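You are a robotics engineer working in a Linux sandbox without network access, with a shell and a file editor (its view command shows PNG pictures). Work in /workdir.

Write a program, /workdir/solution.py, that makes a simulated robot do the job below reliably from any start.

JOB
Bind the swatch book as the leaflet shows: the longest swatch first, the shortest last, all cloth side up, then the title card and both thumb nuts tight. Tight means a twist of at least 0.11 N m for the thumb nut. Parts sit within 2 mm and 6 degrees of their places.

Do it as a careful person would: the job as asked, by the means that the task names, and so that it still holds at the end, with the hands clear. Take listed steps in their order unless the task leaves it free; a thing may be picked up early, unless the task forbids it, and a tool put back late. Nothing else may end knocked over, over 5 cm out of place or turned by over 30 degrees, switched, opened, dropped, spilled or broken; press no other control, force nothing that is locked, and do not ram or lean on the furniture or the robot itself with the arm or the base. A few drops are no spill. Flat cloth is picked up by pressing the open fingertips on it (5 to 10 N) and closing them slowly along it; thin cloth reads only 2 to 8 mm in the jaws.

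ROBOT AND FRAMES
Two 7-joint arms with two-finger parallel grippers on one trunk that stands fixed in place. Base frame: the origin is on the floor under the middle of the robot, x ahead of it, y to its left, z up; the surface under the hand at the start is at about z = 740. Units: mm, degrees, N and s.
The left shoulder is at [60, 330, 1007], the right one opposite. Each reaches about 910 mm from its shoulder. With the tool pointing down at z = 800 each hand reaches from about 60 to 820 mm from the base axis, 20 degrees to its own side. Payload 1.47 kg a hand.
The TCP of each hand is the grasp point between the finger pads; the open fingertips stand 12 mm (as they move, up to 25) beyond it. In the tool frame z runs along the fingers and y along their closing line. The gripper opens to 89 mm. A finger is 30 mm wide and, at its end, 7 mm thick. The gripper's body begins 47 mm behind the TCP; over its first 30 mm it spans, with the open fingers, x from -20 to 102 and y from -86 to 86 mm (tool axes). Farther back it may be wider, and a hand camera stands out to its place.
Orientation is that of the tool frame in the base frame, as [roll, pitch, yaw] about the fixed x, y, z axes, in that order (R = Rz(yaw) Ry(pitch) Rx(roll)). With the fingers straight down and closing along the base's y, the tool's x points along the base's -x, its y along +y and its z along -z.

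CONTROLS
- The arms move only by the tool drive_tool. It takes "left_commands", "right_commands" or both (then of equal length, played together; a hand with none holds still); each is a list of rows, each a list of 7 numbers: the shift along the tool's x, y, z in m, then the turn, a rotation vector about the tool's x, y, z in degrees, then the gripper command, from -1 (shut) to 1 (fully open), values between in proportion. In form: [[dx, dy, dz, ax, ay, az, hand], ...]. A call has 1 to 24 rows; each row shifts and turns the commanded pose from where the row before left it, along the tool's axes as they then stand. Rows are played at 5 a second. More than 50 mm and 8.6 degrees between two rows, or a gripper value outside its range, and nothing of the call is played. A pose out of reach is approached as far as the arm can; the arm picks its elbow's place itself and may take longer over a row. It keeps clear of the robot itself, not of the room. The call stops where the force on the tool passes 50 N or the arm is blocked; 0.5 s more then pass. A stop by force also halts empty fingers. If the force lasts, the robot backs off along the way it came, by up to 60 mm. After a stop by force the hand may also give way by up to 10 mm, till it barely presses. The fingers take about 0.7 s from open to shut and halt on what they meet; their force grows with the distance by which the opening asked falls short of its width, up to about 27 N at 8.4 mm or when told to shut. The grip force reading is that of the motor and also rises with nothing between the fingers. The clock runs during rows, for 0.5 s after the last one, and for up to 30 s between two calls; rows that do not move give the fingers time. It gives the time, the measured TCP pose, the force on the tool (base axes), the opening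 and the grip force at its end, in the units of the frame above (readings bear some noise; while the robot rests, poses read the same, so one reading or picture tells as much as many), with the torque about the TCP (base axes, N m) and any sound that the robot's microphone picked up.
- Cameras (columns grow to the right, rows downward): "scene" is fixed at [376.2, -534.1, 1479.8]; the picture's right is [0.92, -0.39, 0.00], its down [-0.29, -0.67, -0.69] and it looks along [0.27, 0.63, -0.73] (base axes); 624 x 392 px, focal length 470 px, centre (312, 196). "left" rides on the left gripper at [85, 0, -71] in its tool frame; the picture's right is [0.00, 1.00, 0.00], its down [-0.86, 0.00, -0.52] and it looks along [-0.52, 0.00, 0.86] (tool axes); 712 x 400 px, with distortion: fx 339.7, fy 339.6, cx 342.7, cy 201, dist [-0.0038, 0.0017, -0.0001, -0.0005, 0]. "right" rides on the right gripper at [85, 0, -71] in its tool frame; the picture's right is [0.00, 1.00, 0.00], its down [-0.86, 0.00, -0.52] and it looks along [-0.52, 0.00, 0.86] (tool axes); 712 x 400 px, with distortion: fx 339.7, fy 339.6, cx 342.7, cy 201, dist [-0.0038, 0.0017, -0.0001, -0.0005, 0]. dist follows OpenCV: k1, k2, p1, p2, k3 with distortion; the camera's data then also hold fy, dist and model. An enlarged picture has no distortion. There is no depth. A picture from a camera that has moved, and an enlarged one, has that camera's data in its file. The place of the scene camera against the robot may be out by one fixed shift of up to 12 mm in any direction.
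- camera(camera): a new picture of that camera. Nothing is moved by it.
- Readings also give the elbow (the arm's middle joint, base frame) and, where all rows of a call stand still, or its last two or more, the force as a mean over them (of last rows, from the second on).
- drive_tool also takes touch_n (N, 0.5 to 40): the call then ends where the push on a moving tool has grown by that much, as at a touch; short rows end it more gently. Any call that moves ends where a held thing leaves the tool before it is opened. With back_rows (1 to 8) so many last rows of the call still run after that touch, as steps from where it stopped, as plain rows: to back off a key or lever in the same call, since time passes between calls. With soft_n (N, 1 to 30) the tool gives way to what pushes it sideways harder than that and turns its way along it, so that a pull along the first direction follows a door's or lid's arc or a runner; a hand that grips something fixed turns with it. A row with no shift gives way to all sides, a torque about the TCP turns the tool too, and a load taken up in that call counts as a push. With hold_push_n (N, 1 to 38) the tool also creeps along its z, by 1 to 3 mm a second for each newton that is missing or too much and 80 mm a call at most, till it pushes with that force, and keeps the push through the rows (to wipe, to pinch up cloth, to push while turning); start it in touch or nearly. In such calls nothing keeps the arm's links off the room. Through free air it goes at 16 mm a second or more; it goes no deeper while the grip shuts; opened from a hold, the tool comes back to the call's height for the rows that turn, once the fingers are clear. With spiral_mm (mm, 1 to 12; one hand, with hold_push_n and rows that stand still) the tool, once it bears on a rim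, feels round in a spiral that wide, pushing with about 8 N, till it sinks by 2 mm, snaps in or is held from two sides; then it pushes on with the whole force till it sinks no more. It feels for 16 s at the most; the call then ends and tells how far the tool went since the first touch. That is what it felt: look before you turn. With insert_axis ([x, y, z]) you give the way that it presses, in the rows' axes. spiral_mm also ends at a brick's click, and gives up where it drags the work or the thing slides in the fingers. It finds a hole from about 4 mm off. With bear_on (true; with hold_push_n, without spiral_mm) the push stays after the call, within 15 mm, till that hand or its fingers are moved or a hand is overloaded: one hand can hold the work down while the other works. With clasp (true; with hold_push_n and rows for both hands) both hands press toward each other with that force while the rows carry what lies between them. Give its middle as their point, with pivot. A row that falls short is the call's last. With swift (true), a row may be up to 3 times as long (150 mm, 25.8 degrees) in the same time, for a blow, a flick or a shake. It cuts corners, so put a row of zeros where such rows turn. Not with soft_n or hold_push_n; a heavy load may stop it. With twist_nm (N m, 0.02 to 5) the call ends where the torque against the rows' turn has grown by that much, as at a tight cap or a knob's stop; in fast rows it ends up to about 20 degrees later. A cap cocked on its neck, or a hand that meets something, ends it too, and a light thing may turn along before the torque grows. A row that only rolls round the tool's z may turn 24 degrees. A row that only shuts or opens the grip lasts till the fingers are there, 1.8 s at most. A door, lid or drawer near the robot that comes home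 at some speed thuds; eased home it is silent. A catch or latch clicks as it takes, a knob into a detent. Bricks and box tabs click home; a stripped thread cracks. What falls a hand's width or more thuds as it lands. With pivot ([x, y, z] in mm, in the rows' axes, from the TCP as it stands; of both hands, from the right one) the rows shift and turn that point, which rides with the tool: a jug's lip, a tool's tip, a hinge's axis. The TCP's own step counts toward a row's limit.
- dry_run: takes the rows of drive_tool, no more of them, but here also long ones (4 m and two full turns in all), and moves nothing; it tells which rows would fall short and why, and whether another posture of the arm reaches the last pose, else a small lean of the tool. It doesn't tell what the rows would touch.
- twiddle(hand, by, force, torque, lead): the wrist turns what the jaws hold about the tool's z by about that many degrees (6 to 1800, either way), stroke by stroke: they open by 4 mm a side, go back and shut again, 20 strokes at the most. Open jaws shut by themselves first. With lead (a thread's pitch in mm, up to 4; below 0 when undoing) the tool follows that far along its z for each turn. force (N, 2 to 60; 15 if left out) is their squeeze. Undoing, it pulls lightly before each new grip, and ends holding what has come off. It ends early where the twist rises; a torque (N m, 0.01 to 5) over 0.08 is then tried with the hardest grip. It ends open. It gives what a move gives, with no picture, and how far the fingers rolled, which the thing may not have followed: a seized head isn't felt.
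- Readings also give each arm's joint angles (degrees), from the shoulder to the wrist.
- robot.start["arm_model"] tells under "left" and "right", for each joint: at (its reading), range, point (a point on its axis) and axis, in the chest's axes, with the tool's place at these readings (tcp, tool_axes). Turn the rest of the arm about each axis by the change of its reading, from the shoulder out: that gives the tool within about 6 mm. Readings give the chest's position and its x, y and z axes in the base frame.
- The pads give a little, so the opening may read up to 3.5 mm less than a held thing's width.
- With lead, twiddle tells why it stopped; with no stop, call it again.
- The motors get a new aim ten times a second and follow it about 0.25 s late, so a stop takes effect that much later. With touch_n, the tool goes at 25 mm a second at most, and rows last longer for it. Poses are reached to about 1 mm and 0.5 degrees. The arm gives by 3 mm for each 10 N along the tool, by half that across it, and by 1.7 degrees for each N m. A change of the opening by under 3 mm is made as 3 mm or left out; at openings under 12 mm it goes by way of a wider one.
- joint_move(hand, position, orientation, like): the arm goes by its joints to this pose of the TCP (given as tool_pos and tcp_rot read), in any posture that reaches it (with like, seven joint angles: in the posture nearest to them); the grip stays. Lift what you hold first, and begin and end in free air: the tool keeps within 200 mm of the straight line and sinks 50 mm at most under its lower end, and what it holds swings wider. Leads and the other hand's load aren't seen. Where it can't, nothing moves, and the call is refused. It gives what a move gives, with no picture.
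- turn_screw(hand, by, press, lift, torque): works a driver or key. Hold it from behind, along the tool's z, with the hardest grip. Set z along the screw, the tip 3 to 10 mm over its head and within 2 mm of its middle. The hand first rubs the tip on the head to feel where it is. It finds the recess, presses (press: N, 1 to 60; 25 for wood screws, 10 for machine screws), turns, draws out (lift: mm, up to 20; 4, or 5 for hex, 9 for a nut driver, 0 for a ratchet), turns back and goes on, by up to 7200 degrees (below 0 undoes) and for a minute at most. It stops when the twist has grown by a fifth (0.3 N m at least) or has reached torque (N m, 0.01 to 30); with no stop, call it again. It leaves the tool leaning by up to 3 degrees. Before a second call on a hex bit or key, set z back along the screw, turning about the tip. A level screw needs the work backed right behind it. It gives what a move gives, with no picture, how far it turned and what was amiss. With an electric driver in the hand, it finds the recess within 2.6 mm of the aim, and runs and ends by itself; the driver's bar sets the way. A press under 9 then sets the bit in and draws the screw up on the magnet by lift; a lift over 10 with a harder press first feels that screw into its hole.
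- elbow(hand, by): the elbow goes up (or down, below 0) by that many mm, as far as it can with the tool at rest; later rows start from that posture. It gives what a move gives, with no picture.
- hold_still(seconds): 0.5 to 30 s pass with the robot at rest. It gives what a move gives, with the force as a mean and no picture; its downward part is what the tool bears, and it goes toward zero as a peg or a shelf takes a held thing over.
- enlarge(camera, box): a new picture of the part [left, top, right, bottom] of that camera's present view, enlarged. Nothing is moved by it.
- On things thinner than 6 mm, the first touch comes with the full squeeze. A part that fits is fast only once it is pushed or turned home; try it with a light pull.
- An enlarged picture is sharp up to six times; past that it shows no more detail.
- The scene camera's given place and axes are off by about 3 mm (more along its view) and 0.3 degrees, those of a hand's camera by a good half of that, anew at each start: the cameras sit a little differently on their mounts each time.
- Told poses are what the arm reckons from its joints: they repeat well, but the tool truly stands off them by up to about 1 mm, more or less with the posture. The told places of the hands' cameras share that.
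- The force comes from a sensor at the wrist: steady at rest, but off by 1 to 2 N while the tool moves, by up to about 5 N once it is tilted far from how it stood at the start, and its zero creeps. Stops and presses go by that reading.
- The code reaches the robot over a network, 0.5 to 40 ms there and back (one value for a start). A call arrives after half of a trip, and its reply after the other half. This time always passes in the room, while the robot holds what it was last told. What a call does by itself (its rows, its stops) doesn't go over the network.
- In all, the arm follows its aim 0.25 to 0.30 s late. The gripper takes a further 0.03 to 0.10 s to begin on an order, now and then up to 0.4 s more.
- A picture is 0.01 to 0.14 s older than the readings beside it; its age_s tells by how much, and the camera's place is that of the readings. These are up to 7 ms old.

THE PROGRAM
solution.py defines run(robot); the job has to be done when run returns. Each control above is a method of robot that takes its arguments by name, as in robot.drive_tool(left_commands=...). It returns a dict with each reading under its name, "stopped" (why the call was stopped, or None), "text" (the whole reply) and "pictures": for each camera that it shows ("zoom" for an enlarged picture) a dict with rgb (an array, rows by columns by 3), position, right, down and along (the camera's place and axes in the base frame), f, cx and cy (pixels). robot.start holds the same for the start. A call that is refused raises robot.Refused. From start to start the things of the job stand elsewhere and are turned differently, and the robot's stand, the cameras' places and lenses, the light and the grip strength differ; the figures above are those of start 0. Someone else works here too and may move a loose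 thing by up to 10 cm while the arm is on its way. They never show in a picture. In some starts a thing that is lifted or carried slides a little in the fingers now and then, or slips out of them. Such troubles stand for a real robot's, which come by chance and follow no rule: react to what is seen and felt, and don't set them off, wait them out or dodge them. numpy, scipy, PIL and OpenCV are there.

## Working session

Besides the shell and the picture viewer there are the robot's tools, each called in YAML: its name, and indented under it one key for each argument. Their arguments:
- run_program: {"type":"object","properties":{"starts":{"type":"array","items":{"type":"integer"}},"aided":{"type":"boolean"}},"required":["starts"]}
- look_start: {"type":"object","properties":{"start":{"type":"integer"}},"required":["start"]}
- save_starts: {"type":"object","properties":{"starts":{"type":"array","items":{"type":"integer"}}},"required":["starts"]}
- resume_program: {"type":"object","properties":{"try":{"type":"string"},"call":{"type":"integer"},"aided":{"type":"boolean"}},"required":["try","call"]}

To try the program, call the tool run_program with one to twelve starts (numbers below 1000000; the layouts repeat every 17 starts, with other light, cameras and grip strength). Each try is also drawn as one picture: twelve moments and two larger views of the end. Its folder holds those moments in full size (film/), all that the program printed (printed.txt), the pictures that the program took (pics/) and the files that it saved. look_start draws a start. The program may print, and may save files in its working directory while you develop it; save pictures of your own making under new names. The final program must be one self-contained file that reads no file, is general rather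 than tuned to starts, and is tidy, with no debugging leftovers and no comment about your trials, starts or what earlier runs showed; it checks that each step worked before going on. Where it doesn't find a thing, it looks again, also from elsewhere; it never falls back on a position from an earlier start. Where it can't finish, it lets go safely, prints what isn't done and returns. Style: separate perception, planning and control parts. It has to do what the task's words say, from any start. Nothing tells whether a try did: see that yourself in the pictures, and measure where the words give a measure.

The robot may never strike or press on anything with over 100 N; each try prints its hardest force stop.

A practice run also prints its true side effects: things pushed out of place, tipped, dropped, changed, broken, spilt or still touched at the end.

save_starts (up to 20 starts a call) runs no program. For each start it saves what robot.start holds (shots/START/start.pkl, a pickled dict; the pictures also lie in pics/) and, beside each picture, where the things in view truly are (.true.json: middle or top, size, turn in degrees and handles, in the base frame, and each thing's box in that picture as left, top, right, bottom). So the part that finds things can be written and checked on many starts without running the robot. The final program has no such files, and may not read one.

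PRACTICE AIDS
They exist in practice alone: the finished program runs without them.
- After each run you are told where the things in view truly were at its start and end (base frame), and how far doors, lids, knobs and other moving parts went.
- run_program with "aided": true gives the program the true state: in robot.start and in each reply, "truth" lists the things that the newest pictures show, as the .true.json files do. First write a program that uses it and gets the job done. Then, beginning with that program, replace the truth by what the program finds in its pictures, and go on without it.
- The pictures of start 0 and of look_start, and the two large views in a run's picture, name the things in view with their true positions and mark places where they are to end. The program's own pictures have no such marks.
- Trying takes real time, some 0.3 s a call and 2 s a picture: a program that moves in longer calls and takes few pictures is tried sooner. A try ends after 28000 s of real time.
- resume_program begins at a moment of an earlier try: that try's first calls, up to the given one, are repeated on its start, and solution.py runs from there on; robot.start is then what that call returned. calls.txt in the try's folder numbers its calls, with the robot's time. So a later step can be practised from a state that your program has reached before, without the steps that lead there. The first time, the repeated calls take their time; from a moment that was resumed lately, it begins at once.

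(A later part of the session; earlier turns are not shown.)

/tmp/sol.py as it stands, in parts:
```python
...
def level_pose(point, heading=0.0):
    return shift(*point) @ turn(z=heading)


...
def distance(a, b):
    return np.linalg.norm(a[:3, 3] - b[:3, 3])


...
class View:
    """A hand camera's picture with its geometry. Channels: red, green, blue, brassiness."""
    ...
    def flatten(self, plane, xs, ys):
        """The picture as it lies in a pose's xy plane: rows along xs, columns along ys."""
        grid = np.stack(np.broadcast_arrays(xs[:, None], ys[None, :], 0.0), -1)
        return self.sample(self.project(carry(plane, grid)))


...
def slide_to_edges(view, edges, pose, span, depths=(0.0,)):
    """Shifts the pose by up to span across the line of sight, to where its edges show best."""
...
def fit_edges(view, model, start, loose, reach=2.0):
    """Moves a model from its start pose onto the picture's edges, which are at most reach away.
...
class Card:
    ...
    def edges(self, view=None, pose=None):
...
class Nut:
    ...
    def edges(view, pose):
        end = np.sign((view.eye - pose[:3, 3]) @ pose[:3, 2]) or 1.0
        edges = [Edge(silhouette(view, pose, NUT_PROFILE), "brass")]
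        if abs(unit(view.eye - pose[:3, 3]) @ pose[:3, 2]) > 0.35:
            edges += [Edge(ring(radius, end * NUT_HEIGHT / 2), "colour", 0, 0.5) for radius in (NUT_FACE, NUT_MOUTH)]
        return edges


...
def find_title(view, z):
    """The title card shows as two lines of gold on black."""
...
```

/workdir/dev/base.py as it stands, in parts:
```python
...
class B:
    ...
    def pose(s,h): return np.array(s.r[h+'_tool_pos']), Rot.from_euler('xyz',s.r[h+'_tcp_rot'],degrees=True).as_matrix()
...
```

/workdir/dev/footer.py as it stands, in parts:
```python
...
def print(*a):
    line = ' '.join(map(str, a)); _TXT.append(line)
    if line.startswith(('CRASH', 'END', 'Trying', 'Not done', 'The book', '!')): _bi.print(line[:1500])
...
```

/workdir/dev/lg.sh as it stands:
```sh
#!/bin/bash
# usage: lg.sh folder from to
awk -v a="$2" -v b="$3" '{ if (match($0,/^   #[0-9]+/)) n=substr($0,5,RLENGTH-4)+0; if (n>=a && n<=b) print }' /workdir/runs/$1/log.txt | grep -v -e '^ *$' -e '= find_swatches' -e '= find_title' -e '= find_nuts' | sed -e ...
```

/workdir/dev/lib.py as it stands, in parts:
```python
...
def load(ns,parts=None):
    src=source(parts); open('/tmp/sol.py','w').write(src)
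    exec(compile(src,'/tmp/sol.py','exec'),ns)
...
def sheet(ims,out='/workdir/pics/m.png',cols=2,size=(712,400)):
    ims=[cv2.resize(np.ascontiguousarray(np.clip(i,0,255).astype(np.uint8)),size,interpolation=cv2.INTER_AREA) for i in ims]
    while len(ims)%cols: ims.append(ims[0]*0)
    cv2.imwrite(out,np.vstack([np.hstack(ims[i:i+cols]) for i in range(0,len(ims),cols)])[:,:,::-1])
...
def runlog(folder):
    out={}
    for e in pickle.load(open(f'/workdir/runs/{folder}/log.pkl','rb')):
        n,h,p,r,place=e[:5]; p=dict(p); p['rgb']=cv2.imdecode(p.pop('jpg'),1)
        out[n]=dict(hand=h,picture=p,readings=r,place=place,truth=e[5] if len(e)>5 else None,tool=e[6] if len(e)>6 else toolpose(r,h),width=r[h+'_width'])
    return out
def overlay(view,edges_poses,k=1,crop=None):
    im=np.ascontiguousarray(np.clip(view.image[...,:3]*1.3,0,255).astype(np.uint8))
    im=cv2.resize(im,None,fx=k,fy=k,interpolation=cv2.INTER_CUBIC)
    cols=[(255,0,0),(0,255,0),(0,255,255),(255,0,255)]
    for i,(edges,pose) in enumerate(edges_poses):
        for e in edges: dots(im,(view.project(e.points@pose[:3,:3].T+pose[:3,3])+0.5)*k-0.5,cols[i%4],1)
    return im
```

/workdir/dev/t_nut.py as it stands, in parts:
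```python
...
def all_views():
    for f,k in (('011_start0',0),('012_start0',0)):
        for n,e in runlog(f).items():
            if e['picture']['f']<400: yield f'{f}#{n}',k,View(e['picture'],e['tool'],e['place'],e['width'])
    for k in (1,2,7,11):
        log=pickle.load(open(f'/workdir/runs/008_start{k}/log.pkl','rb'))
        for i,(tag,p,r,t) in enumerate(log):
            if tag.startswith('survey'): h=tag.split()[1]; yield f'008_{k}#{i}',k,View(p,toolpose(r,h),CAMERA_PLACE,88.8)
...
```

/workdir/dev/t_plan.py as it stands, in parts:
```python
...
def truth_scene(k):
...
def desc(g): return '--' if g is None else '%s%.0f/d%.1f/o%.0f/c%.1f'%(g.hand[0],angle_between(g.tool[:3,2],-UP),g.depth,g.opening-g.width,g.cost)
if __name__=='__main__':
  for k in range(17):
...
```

```bash
cd /workdir && dev/lg.sh 015_start0 126 245 190; python - <<'E'
import sys; sys.path.insert(0,'/workdir/dev')
from lib import *
for n,e in runlog('015_start0').items():
    b=[t for t in e['truth'] or [] if t['name'].endswith('board')]
    if b and n>120: print(n,b[0]['centre'],b[0]['yaw'],end='; ')
E
```

```text
   #126 left 3 t178.3 [635.3, 514.1, 786.0] [-179.9, -6.2, 0.7] F [0.3, -0.1, 0.4] w 72.0  
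   #127 left {'touch_n': 6.0} t180.0 [636.2, 514.7, 773.7] [-179.9, -6.2, 0.1] F [0.4, 0.0, 0.6] w 72.0  
   #128 left 2 t181.7 [636.2, 514.8, 773.9] [-179.9, -6.2, 0.1] F [0.3, 0.0, 0.7] w 58.0  
> thread Card(117 <668.70 514.75 759.84|-0.0 0.0 0.5>)
   #129 left 14 t185.1 [654.4, 134.3, 817.0] [-180.0, -6.0, 0.4] F [0.5, 0.0, 0.5] w 58.0  
   #130 enlarge {'camera': 'left', 'box': [125, 63, 560, 307]}
  = locate <687.72 134.53 802.94|0.0 0.0 0.4> 8 [3, 1, 5, 3, 5, 1] 0.50 -> <686.71 134.62 802.65|1.2 0.2 0.5> (0.1s)
    support 0.96
  = locate <714.63 134.79 790.14|0.0 0.0 0.1> 5 [3, 3, 0.01, 0.01, 0.01, 2] 0.50 -> <714.32 134.68 790.30|-0.0 0.0 0.1> (0.1s)
    support 1.00
   #131 left 2 t186.2 [682.3, 134.5, 816.1] [-180.0, -5.9, -0.1] F [0.5, 0.1, 0.3] w 58.0  
   #132 left 2 t187.2 [682.4, 134.6, 812.1] [-180.0, -6.0, -0.1] F [0.4, 0.1, 0.4] w 58.0  
   #133 left {'touch_n': 12.0} t189.8 [681.5, 134.9, 791.6] [-180.0, -6.0, -0.1] F [0.4, 0.1, 0.5] w 58.0  
   #134 enlarge {'camera': 'left', 'box': [204, 136, 482, 292]}
  = locate <713.82 134.94 777.25|-0.0 -0.0 -0.0> 5 [3, 3, 3, 2, 4, 2] 0.50 -> <713.90 134.92 777.27|0.7 1.7 0.2> (0.1s)
    support 0.88
  = thread  -> True (0.4s)
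> let_go 
   #135 left 2 t191.0 [681.5, 134.9, 791.7] [-180.0, -6.0, -0.1] F [0.5, 0.2, 0.6] w 72.0  
   #136 left 2 t192.1 [681.9, 135.1, 831.4] [-180.0, -6.0, -0.1] F [0.3, 0.1, 0.4] w 72.0  
   #137 enlarge {'camera': 'left', 'box': [237, 107, 450, 226]}
  = locate <714.32 134.68 770.30|0.0 0.0 0.1> 5 [3, 3, 3, 2, 4, 2] 0.50 -> <714.05 134.67 770.25|-0.1 1.2 -0.5> (0.1s)
    support 0.58
> recover 
> bind Card(102 <659.10 -155.93 759.74|0.0 0.0 1.7>)
> search . the 102 mm swatch .
  = choose_grip [[0, <699.32 134.65 790.30|0.0 0.0 0.1>]] left -> Grip(left tool<612.78 -157.27 775.71|180.0 -18.0 1.7> d9.0 o72 c2.2 goal<699.32 134.65 790.30|0.0 0.0 0.1>) (0.0s)
   #138 left 11 t195.1 [613.2, -158.1, 831.5] [179.8, -17.8, 2.0] F [0.7, 0.5, 0.8] w 88.8  
   #139 camera {'camera': 'left'}
> confirm Card(102 <659.10 -155.93 759.74|0.0 0.0 1.7>) .
  = locate <659.10 -155.93 759.74|0.0 0.0 1.7> 9 [4, 4, 5, 6, 6, 4] 0.65 -> <659.24 -155.41 760.24|0.4 -0.5 1.6> (0.1s)
    support 1.00
  = choose_grip [[0, <699.32 134.65 790.30|0.0 0.0 0.1>]] left -> Grip(left tool<612.91 -156.69 776.21|180.0 -18.0 1.6> d9.0 o72 c2.1 goal<699.32 134.65 790.30|0.0 0.0 0.1>) (0.0s)
> pick_up Card(102 <659.24 -155.41 760.24|-0.0 0.0 1.6>) Grip(left tool<612.91 -156.69 776.21|180.0 -18.0 1.6> d9.0 o72 c2.1 goal<699.32 134.65 790.30|0.0 0.0 0.1>)
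   #140 left 3 t196.7 [613.1, -155.9, 787.4] [-179.7, -17.9, 1.3] F [0.6, 0.4, 0.8] w 72.0  
   #141 left {'touch_n': 6.0} t198.5 [613.0, -157.0, 777.0] [179.6, -18.1, 1.6] F [0.5, 0.5, 0.8] w 72.0  
   #142 left 2 t200.2 [613.0, -157.2, 777.2] [179.6, -18.2, 1.6] F [1.1, 0.1, 2.8] w 58.0  
> thread Card(102 <659.24 -155.41 760.24|-0.0 0.0 1.6>)
   #143 left 12 t203.1 [639.2, 134.1, 820.0] [179.9, -18.0, 0.4] F [0.6, 0.4, 0.5] w 58.0  
   #144 enlarge {'camera': 'left', 'box': [123, 29, 562, 276]}
  = locate <685.54 134.37 803.04|-0.1 -0.0 0.4> 8 [3, 1, 5, 3, 5, 1] 0.50 -> <685.38 134.42 802.10|0.1 0.2 0.4> (0.1s)
    support 1.00
  = locate <714.32 134.68 790.30|0.0 0.0 0.1> 5 [3, 3, 0.01, 0.01, 0.01, 2] 0.50 -> <714.35 134.69 790.29|-0.0 0.0 0.1> (0.1s)
    support 1.00
   #145 left 2 t204.3 [668.1, 134.8, 819.6] [-179.8, -17.6, -0.2] F [0.7, 0.4, 0.6] w 58.0  
   #146 left 2 t205.2 [668.1, 134.3, 815.3] [179.8, -18.3, 0.3] F [0.8, 0.5, 0.7] w 58.0  
   #147 left {'touch_n': 12.0} t207.6 [668.1, 134.4, 796.8] [-180.0, -17.8, -0.2] F [0.7, 0.5, 0.7] w 58.0  
   #148 enlarge {'camera': 'left', 'box': [197, 95, 489, 260]}
  = locate <714.21 134.29 778.74|0.0 0.2 -0.2> 5 [3, 3, 3, 2, 4, 2] 0.50 -> <714.26 134.28 778.71|0.2 0.2 -0.2> (0.1s)
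    support 0.76
  = thread  -> True (0.4s)
> let_go 
   #149 left 2 t209.1 [668.1, 134.3, 796.9] [-180.0, -17.8, -0.2] F [0.6, 0.5, 0.7] w 72.0  
   #150 left 2 t210.2 [668.4, 134.5, 837.2] [-180.0, -17.9, -0.2] F [0.7, 0.5, 0.6] w 72.0  
   #151 enlarge {'camera': 'left', 'box': [236, 103, 448, 222]}
  = locate <714.35 134.69 773.29|0.0 0.0 0.1> 5 [3, 3, 3, 2, 4, 2] 0.50 -> None (0.1s)
    support 0.43
Trying again: the 102 mm swatch doesn't lie on the stack.
> recover 
> bind Card(102 <714.21 134.29 778.74|0.0 0.2 -0.2>)
> search . the 102 mm swatch .
   #152 left 5 t211.9 [651.1, 134.0, 954.9] [-179.6, -20.2, -0.1] F [0.7, 0.4, 0.8] w 88.8  
   #153 camera {'camera': 'left'}
   #154 left 6 t214.4 [677.0, 134.2, 825.1] [179.9, -10.0, 0.0] F [0.5, 0.2, 0.5] w 88.8  
   #155 enlarge {'camera': 'left', 'box': [227, 106, 455, 234]}
  = locate <714.35 134.69 773.29|0.0 0.0 0.1> 5 [3, 3, 3, 2, 4, 2] 0.50 -> <714.01 134.10 773.27|0.1 0.7 -0.1> (0.1s)
    support 0.58
> recover 
> bind Card(86 <604.44 335.28 759.74|0.0 0.0 -0.5>)
> search . the 86 mm swatch .
  = choose_grip [[0, <699.35 134.67 790.29|0.0 0.0 0.1>]] left -> Grip(left tool<571.12 335.55 773.57|180.0 -6.0 -0.5> d9.0 o72 c0.9 goal<699.35 134.67 790.29|0.0 0.0 0.1>) (0.0s)
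   #156 left 9 t217.1 [570.6, 335.5, 828.6] [179.9, -5.8, -0.5] F [0.3, 0.0, 0.5] w 88.8  
   #157 camera {'camera': 'left'}
> confirm Card(86 <604.44 335.28 759.74|0.0 0.0 -0.5>) .
  = locate <604.44 335.28 759.74|0.0 0.0 -0.5> 9 [4, 4, 5, 6, 6, 4] 0.65 -> <604.09 334.70 759.82|-0.2 0.3 -0.9> (0.1s)
    support 1.00
  = choose_grip [[0, <699.35 134.67 790.29|0.0 0.0 0.1>]] left -> Grip(left tool<570.78 335.24 773.66|-180.0 -6.0 -0.9> d9.0 o72 c0.9 goal<699.35 134.67 790.29|0.0 0.0 0.1>) (0.0s)
> pick_up Card(86 <604.09 334.70 759.82|0.0 -0.0 -0.9>) Grip(left tool<570.78 335.24 773.66|-180.0 -6.0 -0.9> d9.0 o72 c0.9 goal<699.35 134.67 790.29|0.0 0.0 0.1>)
   #158 left 3 t218.5 [570.9, 335.0, 785.3] [-180.0, -6.0, -0.7] F [0.2, 0.0, 0.6] w 72.0  
   #159 left {'touch_n': 6.0} t220.3 [570.9, 335.0, 773.5] [-180.0, -6.0, -1.2] F [0.4, 0.1, 0.5] w 72.0  
   #160 left 2 t222.0 [570.9, 335.0, 773.7] [-180.0, -6.0, -1.2] F [0.5, 0.1, 0.5] w 58.0  
> thread Card(86 <604.09 334.70 759.82|0.0 -0.0 -0.9>)
   #161 left 10 t224.6 [653.1, 135.0, 816.0] [180.0, -6.1, 0.2] F [0.4, 0.2, 0.4] w 58.0  
   #162 enlarge {'camera': 'left', 'box': [125, 60, 565, 307]}
  = locate <686.44 135.12 802.18|0.0 -0.1 0.2> 8 [3, 1, 5, 3, 5, 1] 0.50 -> <686.08 135.11 802.42|-0.6 -0.7 0.6> (0.1s)
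    support 0.91
  = locate <714.35 134.69 790.29|0.0 0.0 0.1> 5 [3, 3, 0.01, 0.01, 0.01, 2] 0.50 -> <714.48 134.64 790.28|-0.0 0.0 0.1> (0.1s)
    support 0.99
   #163 left 2 t225.7 [681.3, 134.4, 815.6] [180.0, -6.2, -0.4] F [0.3, 0.2, 0.4] w 58.0  
   #164 left 2 t226.6 [682.1, 135.2, 811.5] [-179.8, -5.8, -0.4] F [0.4, 0.0, 0.6] w 58.0  
   #165 left 2 t227.6 [681.7, 134.4, 811.2] [179.9, -6.3, -0.4] F [0.4, 0.0, 0.5] w 58.0  
   #166 left {'touch_n': 12.0} t229.5 [680.7, 134.8, 797.4] [-179.8, -5.7, -0.4] F [0.6, -0.1, 0.5] w 58.0  
   #167 enlarge {'camera': 'left', 'box': [201, 134, 484, 293]}
  = locate <713.58 134.63 783.59|0.2 0.3 0.1> 5 [3, 3, 3, 2, 4, 2] 0.50 -> <713.71 134.69 783.37|-0.5 2.6 0.1> (0.1s)
    support 0.82
  = thread  -> True (0.3s)
> let_go 
   #168 left 2 t230.8 [680.7, 134.8, 797.5] [-179.8, -5.7, -0.4] F [0.5, -0.2, 0.5] w 72.0  
   #169 left 2 t231.8 [681.2, 135.7, 837.9] [-179.9, -5.8, -0.4] F [0.2, -0.2, 0.5] w 72.0  
   #170 enlarge {'camera': 'left', 'box': [237, 103, 452, 224]}
  = locate <714.48 134.64 776.28|0.0 0.0 0.1> 5 [3, 3, 3, 2, 4, 2] 0.50 -> <713.91 134.77 776.39|0.0 0.9 -0.3> (0.1s)
    support 0.62
> recover 
> bind Card(70 <734.25 335.45 759.74|0.0 0.0 0.5>)
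> search . the 70 mm swatch .
  = choose_grip [[0, <699.48 134.61 790.28|0.0 0.0 0.1>]] left -> Grip(left tool<698.48 335.16 774.77|180.0 -12.0 0.5> d9.0 o72 c0.2 goal<699.48 134.61 790.28|0.0 0.0 0.1>) (0.0s)
   #171 left 7 t234.0 [697.3, 334.7, 829.3] [179.8, -11.8, 0.5] F [0.5, 0.3, 0.5] w 88.8  
   #172 camera {'camera': 'left'}
> confirm Card(70 <734.25 335.45 759.74|0.0 0.0 0.5>) .
  = locate <734.25 335.45 759.74|0.0 0.0 0.5> 9 [4, 4, 5, 6, 6, 4] 0.65 -> <734.14 334.57 759.97|-0.3 0.7 0.6> (0.1s)
    support 1.00
  = choose_grip [[0, <699.48 134.61 790.28|0.0 0.0 0.1>]] left -> Grip(left tool<698.37 334.22 775.01|-180.0 -12.0 0.6> d9.0 o72 c0.2 goal<699.48 134.61 790.28|0.0 0.0 0.1>) (0.0s)
> pick_up Card(70 <734.14 334.57 759.97|0.0 -0.0 0.6>) Grip(left tool<698.37 334.22 775.01|-180.0 -12.0 0.6> d9.0 o72 c0.2 goal<699.48 134.61 790.28|0.0 0.0 0.1>)
   #173 left 3 t235.5 [698.4, 334.5, 786.5] [-179.7, -12.1, 0.6] F [0.4, 0.2, 0.5] w 72.0  
   #174 left {'touch_n': 6.0} t237.2 [698.1, 333.7, 775.4] [179.8, -11.9, 0.7] F [0.6, 0.3, 0.7] w 72.0  
   #175 left 2 t238.6 [698.2, 333.7, 775.6] [179.8, -11.9, 0.7] F [0.6, 0.4, 0.7] w 58.0  
> thread Card(70 <734.14 334.57 759.97|0.0 -0.0 0.6>)
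   #176 left 9 t241.0 [650.9, 135.0, 816.9] [179.8, -12.0, 0.3] F [0.5, 0.3, 0.6] w 58.0  
   #177 enlarge {'camera': 'left', 'box': [127, 60, 563, 305]}
  = locate <686.67 135.11 801.27|-0.2 -0.0 0.3> 8 [3, 1, 5, 3, 5, 1] 0.50 -> <686.97 134.78 802.41|-0.6 -0.7 0.3> (0.1s)
    support 0.84
  = locate <714.48 134.64 790.28|0.0 0.0 0.1> 5 [3, 3, 0.01, 0.01, 0.01, 2] 0.50 -> <713.87 134.97 790.50|0.0 0.0 0.1> (0.1s)
    support 0.93
   #178 left 2 t242.1 [677.7, 134.6, 817.1] [-179.7, -12.2, -0.3] F [0.5, 0.2, 0.4] w 58.0  
   #179 left 2 t243.0 [678.5, 135.2, 812.4] [179.8, -12.0, 0.3] F [0.6, 0.1, 0.6] w 58.0  
   #180 left 2 t244.0 [677.3, 136.1, 812.4] [179.8, -12.0, -0.2] F [0.6, 0.1, 0.6] w 58.0  
   #181 left 2 t244.9 [678.1, 134.6, 811.3] [-179.7, -12.2, 0.2] F [0.6, 0.1, 0.5] w 58.0  
   #182 left 2 t245.9 [677.4, 135.3, 812.2] [-179.9, -11.7, -0.3] F [0.7, 0.1, 0.5] w 58.0  
   #183 left {'touch_n': 12.0} t247.6 [678.1, 135.5, 802.3] [179.9, -12.0, 0.3] F [0.7, 0.2, 0.5] w 58.0  
   #184 enlarge {'camera': 'left', 'box': [200, 125, 489, 287]}
  = locate <714.17 135.31 787.81|-0.1 0.0 0.3> 5 [3, 3, 3, 2, 4, 2] 0.50 -> <713.77 135.54 786.37|0.0 0.7 0.1> (0.1s)
    support 0.89
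  = thread  -> True (0.3s)
> let_go 
   #185 left 2 t248.9 [678.2, 135.5, 802.2] [179.9, -12.0, 0.3] F [0.7, 0.1, 0.6] w 72.0  
   #186 left 2 t250.0 [678.2, 135.4, 842.6] [179.9, -12.1, 0.3] F [0.7, 0.3, 0.4] w 72.0  
   #187 enlarge {'camera': 'left', 'box': [239, 113, 449, 231]}
  = locate <713.87 134.97 779.50|0.0 0.0 0.1> 5 [3, 3, 3, 2, 4, 2] 0.50 -> <713.77 134.89 779.11|-0.1 0.4 -0.3> (0.1s)
    support 0.65
> recover 
> bind Card(52 <772.97 29.68 773.22|6.2 -2.7 1.0>)
> search . the title card .
  = choose_grip [[0, <698.87 134.95 790.50|0.0 0.0 0.1>]] left -> Grip(left tool<745.85 27.28 789.82|-173.4 -20.6 -1.0> d7.0 o72 c1.8 goal<698.87 134.95 790.50|0.0 0.0 0.1>) (0.0s)
   #188 left 5 t252.5 [745.7, 27.7, 844.3] [-173.8, -20.5, -1.0] F [0.6, 0.4, 0.7] w 88.8  
   #189 camera {'camera': 'left'}
> confirm Card(52 <772.97 29.68 773.22|6.2 -2.7 1.0>) .
  = locate <772.97 29.68 773.22|6.2 -2.7 1.0> 9 [4, 4, 5, 6, 6, 4] 0.65 -> <774.22 25.11 760.77|-0.4 -0.9 0.3> (0.1s)
    support 0.95
  = choose_grip [[0, <698.87 134.95 790.50|0.0 0.0 0.1>]] left -> Grip(right tool<742.52 24.96 780.57|-180.0 -30.0 0.3> d6.2 o72 c4.2 goal<698.87 134.95 790.50|0.0 0.0 0.1>) (0.0s)
   #190 left 19 t258.1 [330.0, 498.6, 1003.4] [-179.7, -0.2, -0.2] F [0.5, -0.2, 0.3] w 88.8  
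   #191 right 20 t262.9 [741.5, 25.7, 834.9] [179.5, -30.1, 0.6] F [0.4, -0.4, 0.0] w 88.8  
   #192 camera {'camera': 'right'}
> confirm Card(52 <774.22 25.11 760.77|0.0 0.0 0.3>) .
  = locate <774.22 25.11 760.77|0.0 0.0 0.3> 9 [4, 4, 5, 6, 6, 4] 0.65 -> <774.27 24.04 760.12|-1.2 1.0 -0.1> (0.1s)
    support 0.85
  = choose_grip [[0, <698.87 134.95 790.50|0.0 0.0 0.1>]] right -> None (0.0s)
  = choose_grip right -> None (0.1s)
Trying again: there is no room to take the title card.
> recover 
> bind Card(52 <721.44 23.78 759.74|0.0 0.0 -179.5>)
> search . the title card .
  = choose_grip [[0, <698.87 134.95 790.50|0.0 0.0 0.1>]] right -> None (0.0s)
  = choose_grip right -> None (0.1s)
   #193 right 4 t265.3 [685.1, 23.8, 830.9] [-179.6, -20.1, -0.2] F [0.0, -0.2, -0.3] w 88.8  
   #194 camera {'camera': 'right'}
> confirm Card(52 <721.44 23.78 759.74|0.0 0.0 -179.5>) .
  = locate <721.44 23.78 759.74|0.0 0.0 -179.5> 9 [4, 4, 5, 6, 6, 4] 0.65 -> None (0.1s)
    support 0.62
Trying again: the title card is no longer where it was.
> recover 
> bind Card(52 <774.09 23.58 759.74|0.0 0.0 0.2>)
> search . the title card .
   #195 right 6 t267.6 [625.5, 135.1, 907.7] [179.9, -19.9, 0.1] F [0.5, -0.3, 0.0] w 88.8  
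   #196 camera {'camera': 'right'}
   #197 right 4 t269.5 [631.6, 185.0, 899.7] [180.0, -30.0, 20.4] F [0.5, -0.2, -0.5] w 88.8  
   #198 camera {'camera': 'right'}
   #199 right 5 t272.0 [595.4, 65.1, 907.4] [-179.9, -20.0, -0.1] F [0.6, 0.0, -0.3] w 88.8  
   #200 camera {'camera': 'right'}
  = choose_grip [[0, <698.87 134.95 790.50|0.0 0.0 0.1>]] right -> Grip(left tool<522.42 136.90 776.84|180.0 -6.0 -0.4> d5.7 o72 c3.3 goal<698.87 134.95 790.50|0.0 0.0 0.1>) (0.0s)
   #201 right 19 t276.9 [331.2, -500.1, 1001.2] [-179.9, -0.1, 0.1] F [-0.1, -0.6, 0.3] w 88.8  
   #202 left 13 t280.9 [522.9, 138.2, 830.7] [179.9, -5.8, 0.0] F [0.4, 0.1, 0.6] w 88.8  
   #203 camera {'camera': 'left'}
> confirm Card(52 <543.74 136.76 759.74|0.0 0.0 -0.4>) .
  = locate <543.74 136.76 759.74|0.0 0.0 -0.4> 9 [4, 4, 5, 6, 6, 4] 0.65 -> <550.67 134.42 757.86|0.8 0.7 -0.3> (0.1s)
    support 0.72
  = choose_grip [[0, <698.87 134.95 790.50|0.0 0.0 0.1>]] left -> Grip(left tool<530.90 134.51 778.04|180.0 -12.0 -0.3> d3.9 o72 c5.0 goal<698.87 134.95 790.50|0.0 0.0 0.1>) (0.0s)
> pick_up Card(52 <550.67 134.42 757.86|-0.0 -0.0 -0.3>) Grip(left tool<530.90 134.51 778.04|180.0 -12.0 -0.3> d3.9 o72 c5.0 goal<698.87 134.95 790.50|0.0 0.0 0.1>)
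   #204 left 3 t282.3 [531.1, 135.0, 785.3] [179.9, -12.0, -0.5] F [0.5, 0.2, 0.7] w 72.0  
   #205 left {'touch_n': 6.0} t283.8 [531.5, 134.2, 777.7] [-180.0, -11.9, 0.0] F [0.5, 0.2, 0.6] w 72.0  
   #206 left 2 t285.4 [531.4, 132.4, 780.6] [-179.7, -12.3, -0.2] F [-0.4, 0.6, 5.9] w 0.0  
Trying again: the jaws missed the title card.
> recover 
   #207 left 2 t286.3 [530.6, 134.0, 807.2] [-179.6, -12.2, -0.2] F [0.5, 0.3, 0.5] w 0.0 STOP row 2 (left hand): the held thing left the tool
Trying again: the left hand was stopped: STOP row 2 (left hand): the held thing left the tool
> recover 
> bind Card(52 <551.29 132.47 757.96|0.3 -0.3 -0.1>)
> search . the title card .
   #208 left 6 t288.9 [488.5, 132.6, 953.7] [180.0, -20.1, 0.0] F [0.8, 0.5, 0.6] w 88.8  
   #209 camera {'camera': 'left'}
   #210 left 5 t291.0 [599.2, 132.2, 954.0] [180.0, -19.9, 0.0] F [0.7, 0.6, 0.7] w 88.8  
   #211 camera {'camera': 'left'}
   #212 left 6 t293.6 [487.9, 242.3, 954.0] [180.0, -19.9, 0.0] F [1.0, 0.4, 0.6] w 88.8  
   #213 camera {'camera': 'left'}
  = choose_grip [[0, <698.87 134.95 790.50|0.0 0.0 0.1>]] left -> None (0.1s)
  = choose_grip left -> None (0.1s)
   #214 left 6 t297.0 [616.3, 143.4, 842.8] [179.8, -10.1, 0.2] F [0.7, 0.1, 0.6] w 88.8  
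   #215 camera {'camera': 'left'}
> confirm Card(52 <633.45 142.37 759.74|0.0 0.0 0.2>) .
  = locate <633.45 142.37 759.74|0.0 0.0 0.2> 9 [4, 4, 5, 6, 6, 4] 0.65 -> <639.89 139.94 755.87|1.8 -4.4 -0.6> (0.1s)
    support 0.84
  = choose_grip [[0, <698.87 134.95 790.50|0.0 0.0 0.1>]] left -> Grip(left tool<527.02 127.72 776.84|180.0 -6.0 3.6> d5.7 o72 c2.1 goal<698.87 134.95 790.50|0.0 0.0 0.1>) (0.0s)
   #216 left 4 t299.7 [527.0, 127.7, 831.3] [-179.9, -6.1, 3.3] F [0.8, 0.0, 0.5] w 88.8  
   #217 camera {'camera': 'left'}
> confirm Card(52 <548.29 129.05 759.74|0.0 0.0 3.6>) .
  = locate <548.29 129.05 759.74|0.0 0.0 3.6> 9 [4, 4, 5, 6, 6, 4] 0.65 -> <548.11 129.14 758.12|-5.0 -6.0 3.5> (0.1s)
    support 0.79
  = choose_grip [[0, <698.87 134.95 790.50|0.0 0.0 0.1>]] left -> None (0.0s)
  = choose_grip left -> Grip(right tool<529.52 128.01 778.65|180.0 -30.0 3.5> d0.8 o66 c18.8 goal<463.82 184.69 742.74|0.0 0.0 0.1>) (0.3s)
   #218 left 13 t303.7 [329.0, 499.9, 1001.3] [-180.0, 0.0, 0.2] F [0.7, -0.5, 0.4] w 88.8  
   #219 right 20 t308.4 [527.7, 129.3, 831.7] [179.8, -30.0, 3.6] F [0.3, -0.2, -0.7] w 88.8  
   #220 camera {'camera': 'right'}
> confirm Card(52 <548.11 129.14 758.12|-5.0 -6.0 3.5>) .
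  = locate <548.11 129.14 758.12|-5.0 -6.0 3.5> 9 [4, 4, 5, 6, 6, 4] 0.65 -> <548.99 128.43 760.25|-7.4 -0.3 2.1> (0.1s)
    support 0.77
  = choose_grip [[0, <698.87 134.95 790.50|0.0 0.0 0.1>]] right -> Grip(right tool<529.08 130.74 783.55|171.4 -30.1 6.4> d2.4 o66 c9.5 goal<698.87 134.95 790.50|0.0 0.0 0.1>) (0.1s)
> pick_up Card(52 <548.99 128.43 760.25|-7.4 -0.3 2.1>) Grip(right tool<529.08 130.74 783.55|171.4 -30.1 6.4> d2.4 o66 c9.5 goal<698.87 134.95 790.50|0.0 0.0 0.1>)
   #221 right 3 t310.0 [528.7, 131.1, 789.6] [171.3, -30.1, 6.5] F [0.4, -0.3, -0.3] w 66.0  
   #222 right {'touch_n': 6.0} t311.5 [529.9, 130.8, 782.0] [171.6, -30.1, 6.3] F [0.5, -0.8, 2.3] w 66.0  
   #223 right 2 t313.7 [526.9, 135.2, 782.3] [172.0, -30.1, 6.6] F [0.8, 1.6, 0.6] w 0.0 STOP row 2 (right hand): the held thing left the tool
Trying again: the jaws missed the title card.
> recover 
   #224 right 2 t314.7 [527.0, 133.8, 812.0] [171.9, -30.1, 6.7] F [0.6, -0.4, -0.1] w 0.0  
> bind Card(52 <546.82 133.25 760.23|-6.9 -0.3 2.6>)
> search . the title card .
   #225 right 7 t316.7 [484.1, 131.8, 955.3] [180.0, -20.1, 0.0] F [-0.1, -0.5, -0.2] w 88.8  
   #226 camera {'camera': 'right'}
   #227 right 5 t318.9 [594.2, 131.1, 953.2] [179.9, -20.1, 0.0] F [0.2, -0.4, -0.2] w 88.8  
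   #228 camera {'camera': 'right'}
   #229 right 6 t321.3 [484.2, 241.7, 954.8] [-179.9, -19.7, -0.1] F [0.6, -0.3, -0.1] w 88.8  
   #230 camera {'camera': 'right'}
  = choose_grip [[0, <698.87 134.95 790.50|0.0 0.0 0.1>]] right -> None (0.1s)
  = choose_grip right -> None (0.1s)
   #231 right 7 t324.1 [593.2, 124.7, 830.7] [179.9, -20.1, 0.0] F [0.4, -0.3, -0.1] w 88.8  
   #232 camera {'camera': 'right'}
> confirm Card(52 <628.77 124.45 759.74|0.0 0.0 -1.7>) .
  = locate <628.77 124.45 759.74|0.0 0.0 -1.7> 9 [4, 4, 5, 6, 6, 4] 0.65 -> None (0.1s)
    support 0.58
Trying again: the title card is no longer where it was.
> recover 
> bind Card(52 <628.77 124.45 759.74|0.0 0.0 -1.7>)
> search . the title card .
   #233 right 6 t326.3 [565.1, 125.2, 954.9] [179.9, -20.1, 0.0] F [0.5, -0.3, -0.3] w 88.8  
   #234 camera {'camera': 'right'}
   #235 right 5 t328.6 [639.5, 126.1, 945.2] [-179.6, -30.0, -0.2] F [0.1, -0.7, -0.3] w 88.8  
   #236 camera {'camera': 'right'}
  = choose_grip [[0, <698.87 134.95 790.50|0.0 0.0 0.1>]] right -> Grip(right tool<743.73 7.99 781.94|180.0 -30.0 1.4> d3.8 o72 c6.0 goal<698.87 134.95 790.50|0.0 0.0 0.1>) (0.0s)
   #237 right 6 t331.4 [743.9, 7.3, 837.7] [179.9, -29.8, 1.4] F [0.4, -0.1, -0.3] w 88.8  
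   #238 camera {'camera': 'right'}
> confirm Card(52 <775.42 8.76 759.74|0.0 0.0 1.4>) .
  = locate <775.42 8.76 759.74|0.0 0.0 1.4> 9 [4, 4, 5, 6, 6, 4] 0.65 -> <775.62 9.07 760.71|2.6 -0.9 0.4> (0.1s)
    support 0.82
  = choose_grip [[0, <698.87 134.95 790.50|0.0 0.0 0.1>]] right -> None (0.0s)
  = choose_grip right -> None (0.1s)
Trying again: there is no room to take the title card.
> recover 
> bind Card(52 <723.06 8.83 759.74|0.0 0.0 -179.3>)
> search . the title card .
  = choose_grip [[0, <698.87 134.95 790.50|0.0 0.0 0.1>]] right -> None (0.0s)
  = choose_grip right -> None (0.1s)
   #239 right 4 t333.7 [686.5, 8.8, 830.3] [179.7, -20.1, 0.3] F [0.2, -0.4, -0.4] w 88.8  
   #240 camera {'camera': 'right'}
> confirm Card(52 <723.06 8.83 759.74|0.0 0.0 -179.3>) .
  = locate <723.06 8.83 759.74|0.0 0.0 -179.3> 9 [4, 4, 5, 6, 6, 4] 0.65 -> None (0.1s)
    support 0.48
Trying again: the title card is no longer where it was.
Not done: the title card is no longer where it was.
123 [659.0, 134.0, 748.0] -90.0; 125 [659.0, 134.0, 748.0] -90.0; 130 [659.0, 134.0, 748.0] -90.0; 134 [659.0, 134.0, 748.0] -90.0; 137 [659.0, 134.0, 748.0] -90.0; 139 [659.0, 134.0, 748.0] -90.0; 144 [659.0, 134.0, 748.0] -90.0; 148 [659.0, 134.0, 748.0] -90.0; 151 [659.0, 134.0, 748.0] -90.0; 153 [659.0, 134.0, 748.0] -90.0; 155 [659.0, 134.0, 748.0] -90.0; 157 [659.0, 134.0, 748.0] -90.0; 162 [659.0, 134.0, 748.0] -90.0; 167 [659.0, 134.0, 748.0] -90.0; 170 [659.0, 134.0, 748.0] -90.0; 172 [659.0, 134.0, 748.0] -90.0; 177 [659.0, 134.0, 748.0] -90.0; 184 [659.0, 134.0, 748.0] -90.0; 187 [659.0, 134.0, 748.0] -90.0; 189 [659.0, 134.0, 748.0] -90.0; 192 [659.0, 134.0, 748.0] -90.0; 194 [659.0, 134.0, 748.0] -90.0; 196 [659.0, 134.0, 748.0] -90.0; 198 [659.0, 134.0, 748.0] -90.0; 200 [659.0, 134.0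, 748.0] -90.0; 203 [659.0, 134.0, 748.0] -90.0; 209 [659.0, 134.0, 748.0] -90.0; 211 [659.0, 134.0, 748.0] -90.0; 213 [659.0, 134.0, 748.0] -90.0; 215 [659.0, 134.0, 748.0] -90.0; 217 [659.0, 134.0, 748.0] -90.0; 220 [659.0, 134.0, 748.0] -90.0; 226 [659.0, 118.0, 748.0] -89.0; 228 [659.0, 118.0, 748.0] -89.0; 230 [659.0, 118.0, 748.0] -89.0; 232 [659.0, 118.0, 748.0] -89.0; 234 [659.0, 118.0, 748.0] -89.0; 236 [659.0, 118.0, 748.0] -89.0; 238 [659.0, 118.0, 748.0] -89.0; 240 [659.0, 118.0, 748.0] -89.0; 
```

```bash
cd /workdir && cat > dev/t_title.py <<'E'
import sys,time; sys.path.insert(0,'/workdir/dev')
from lib import *; from t_plan import *; from t_nut import all_views
def views():
    for name,k,v in all_views():
        yield name,v,[c for c in truth_scene(k).cards if c.is_title][0].pose
    for n,e in runlog('015_start0').items():
        if e['picture']['f']<400: yield '015#%d'%n,View(e['picture'],e['tool'],e['place'],e['width']),level_pose((774.3,24.5 if n<222 else 9,760))
if __name__=='__main__':
    ims=[];good=[]
    for name,v,true in views():
        for c in find_title(v,760):
            im=v.flatten(c.pose,np.arange(22,-46,-0.5),np.arange(36,-36,-0.5))[0][...,:3]*2.2
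            im=np.ascontiguousarray(np.clip(im,0,255).astype(np.uint8)); cv2.putText(im,name,(2,10),0,0.35,(255,255,0))
            (ims if distance(c.pose,true)>8 else good).append(im)
    print(len(ims),len(good))
    sheet(ims[:14]+good[::max(1,len(good)//14)][:14],cols=7,size=(180,170))
E
python dev/t_title.py
```

```text
7 43
```

View /workdir/pics/m.png

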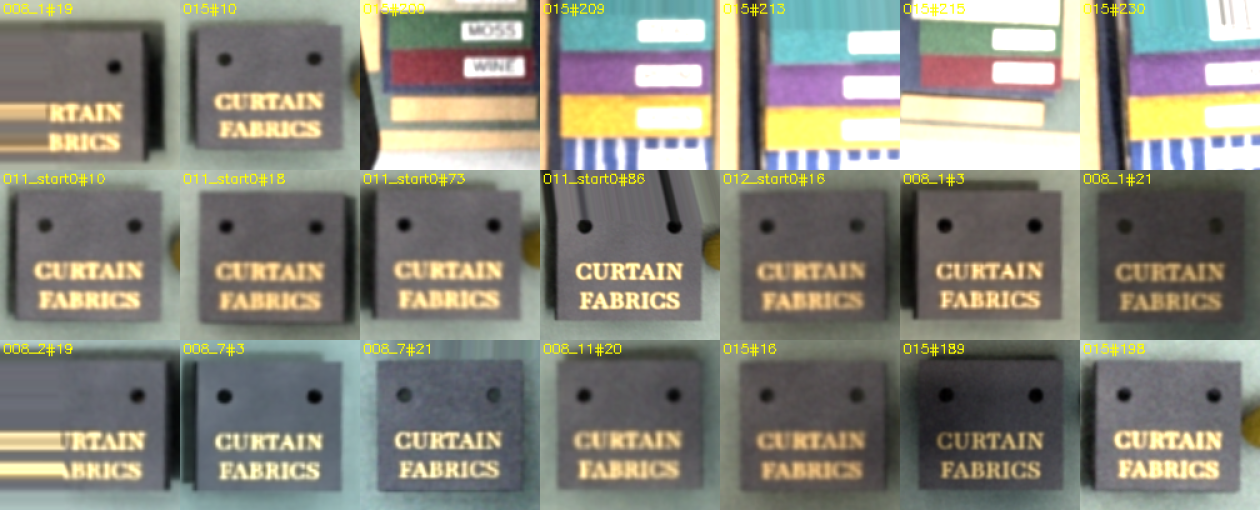

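```bash
cd /workdir && python - <<'E'
import sys; sys.path.insert(0,'/workdir/dev')
from lib import *; load(globals(),'abcdef')
L=runlog('015_start0'); ims=[]
for n,z,l in ((64,758.3,182),(123,767.3,134),(151,773.3,102),(187,779.3,70)):
    e=L[n]; v=View(e['picture'],e['tool'],e['place'],e['width']); c=Card(level_pose((714.3,134.7,z)),l)
    f=fit_edges(v,c.edges,slide_to_edges(v,c.edges(),c.pose,3),(3,3,3,2,4,2)); print(f.support,f.pose[:3,3])
    ims.append(overlay(v,[(c.edges(),f.pose)]))
sheet(ims,size=(640,360))
E
```

```text
0.6125827814569537 [714.27 134.99 759.03]
0.5910596026490067 [714.82 134.72 767.85]
0.4254966887417219 [714.6  134.25 773.66]
0.6374172185430463 [713.77 134.89 779.12]
```

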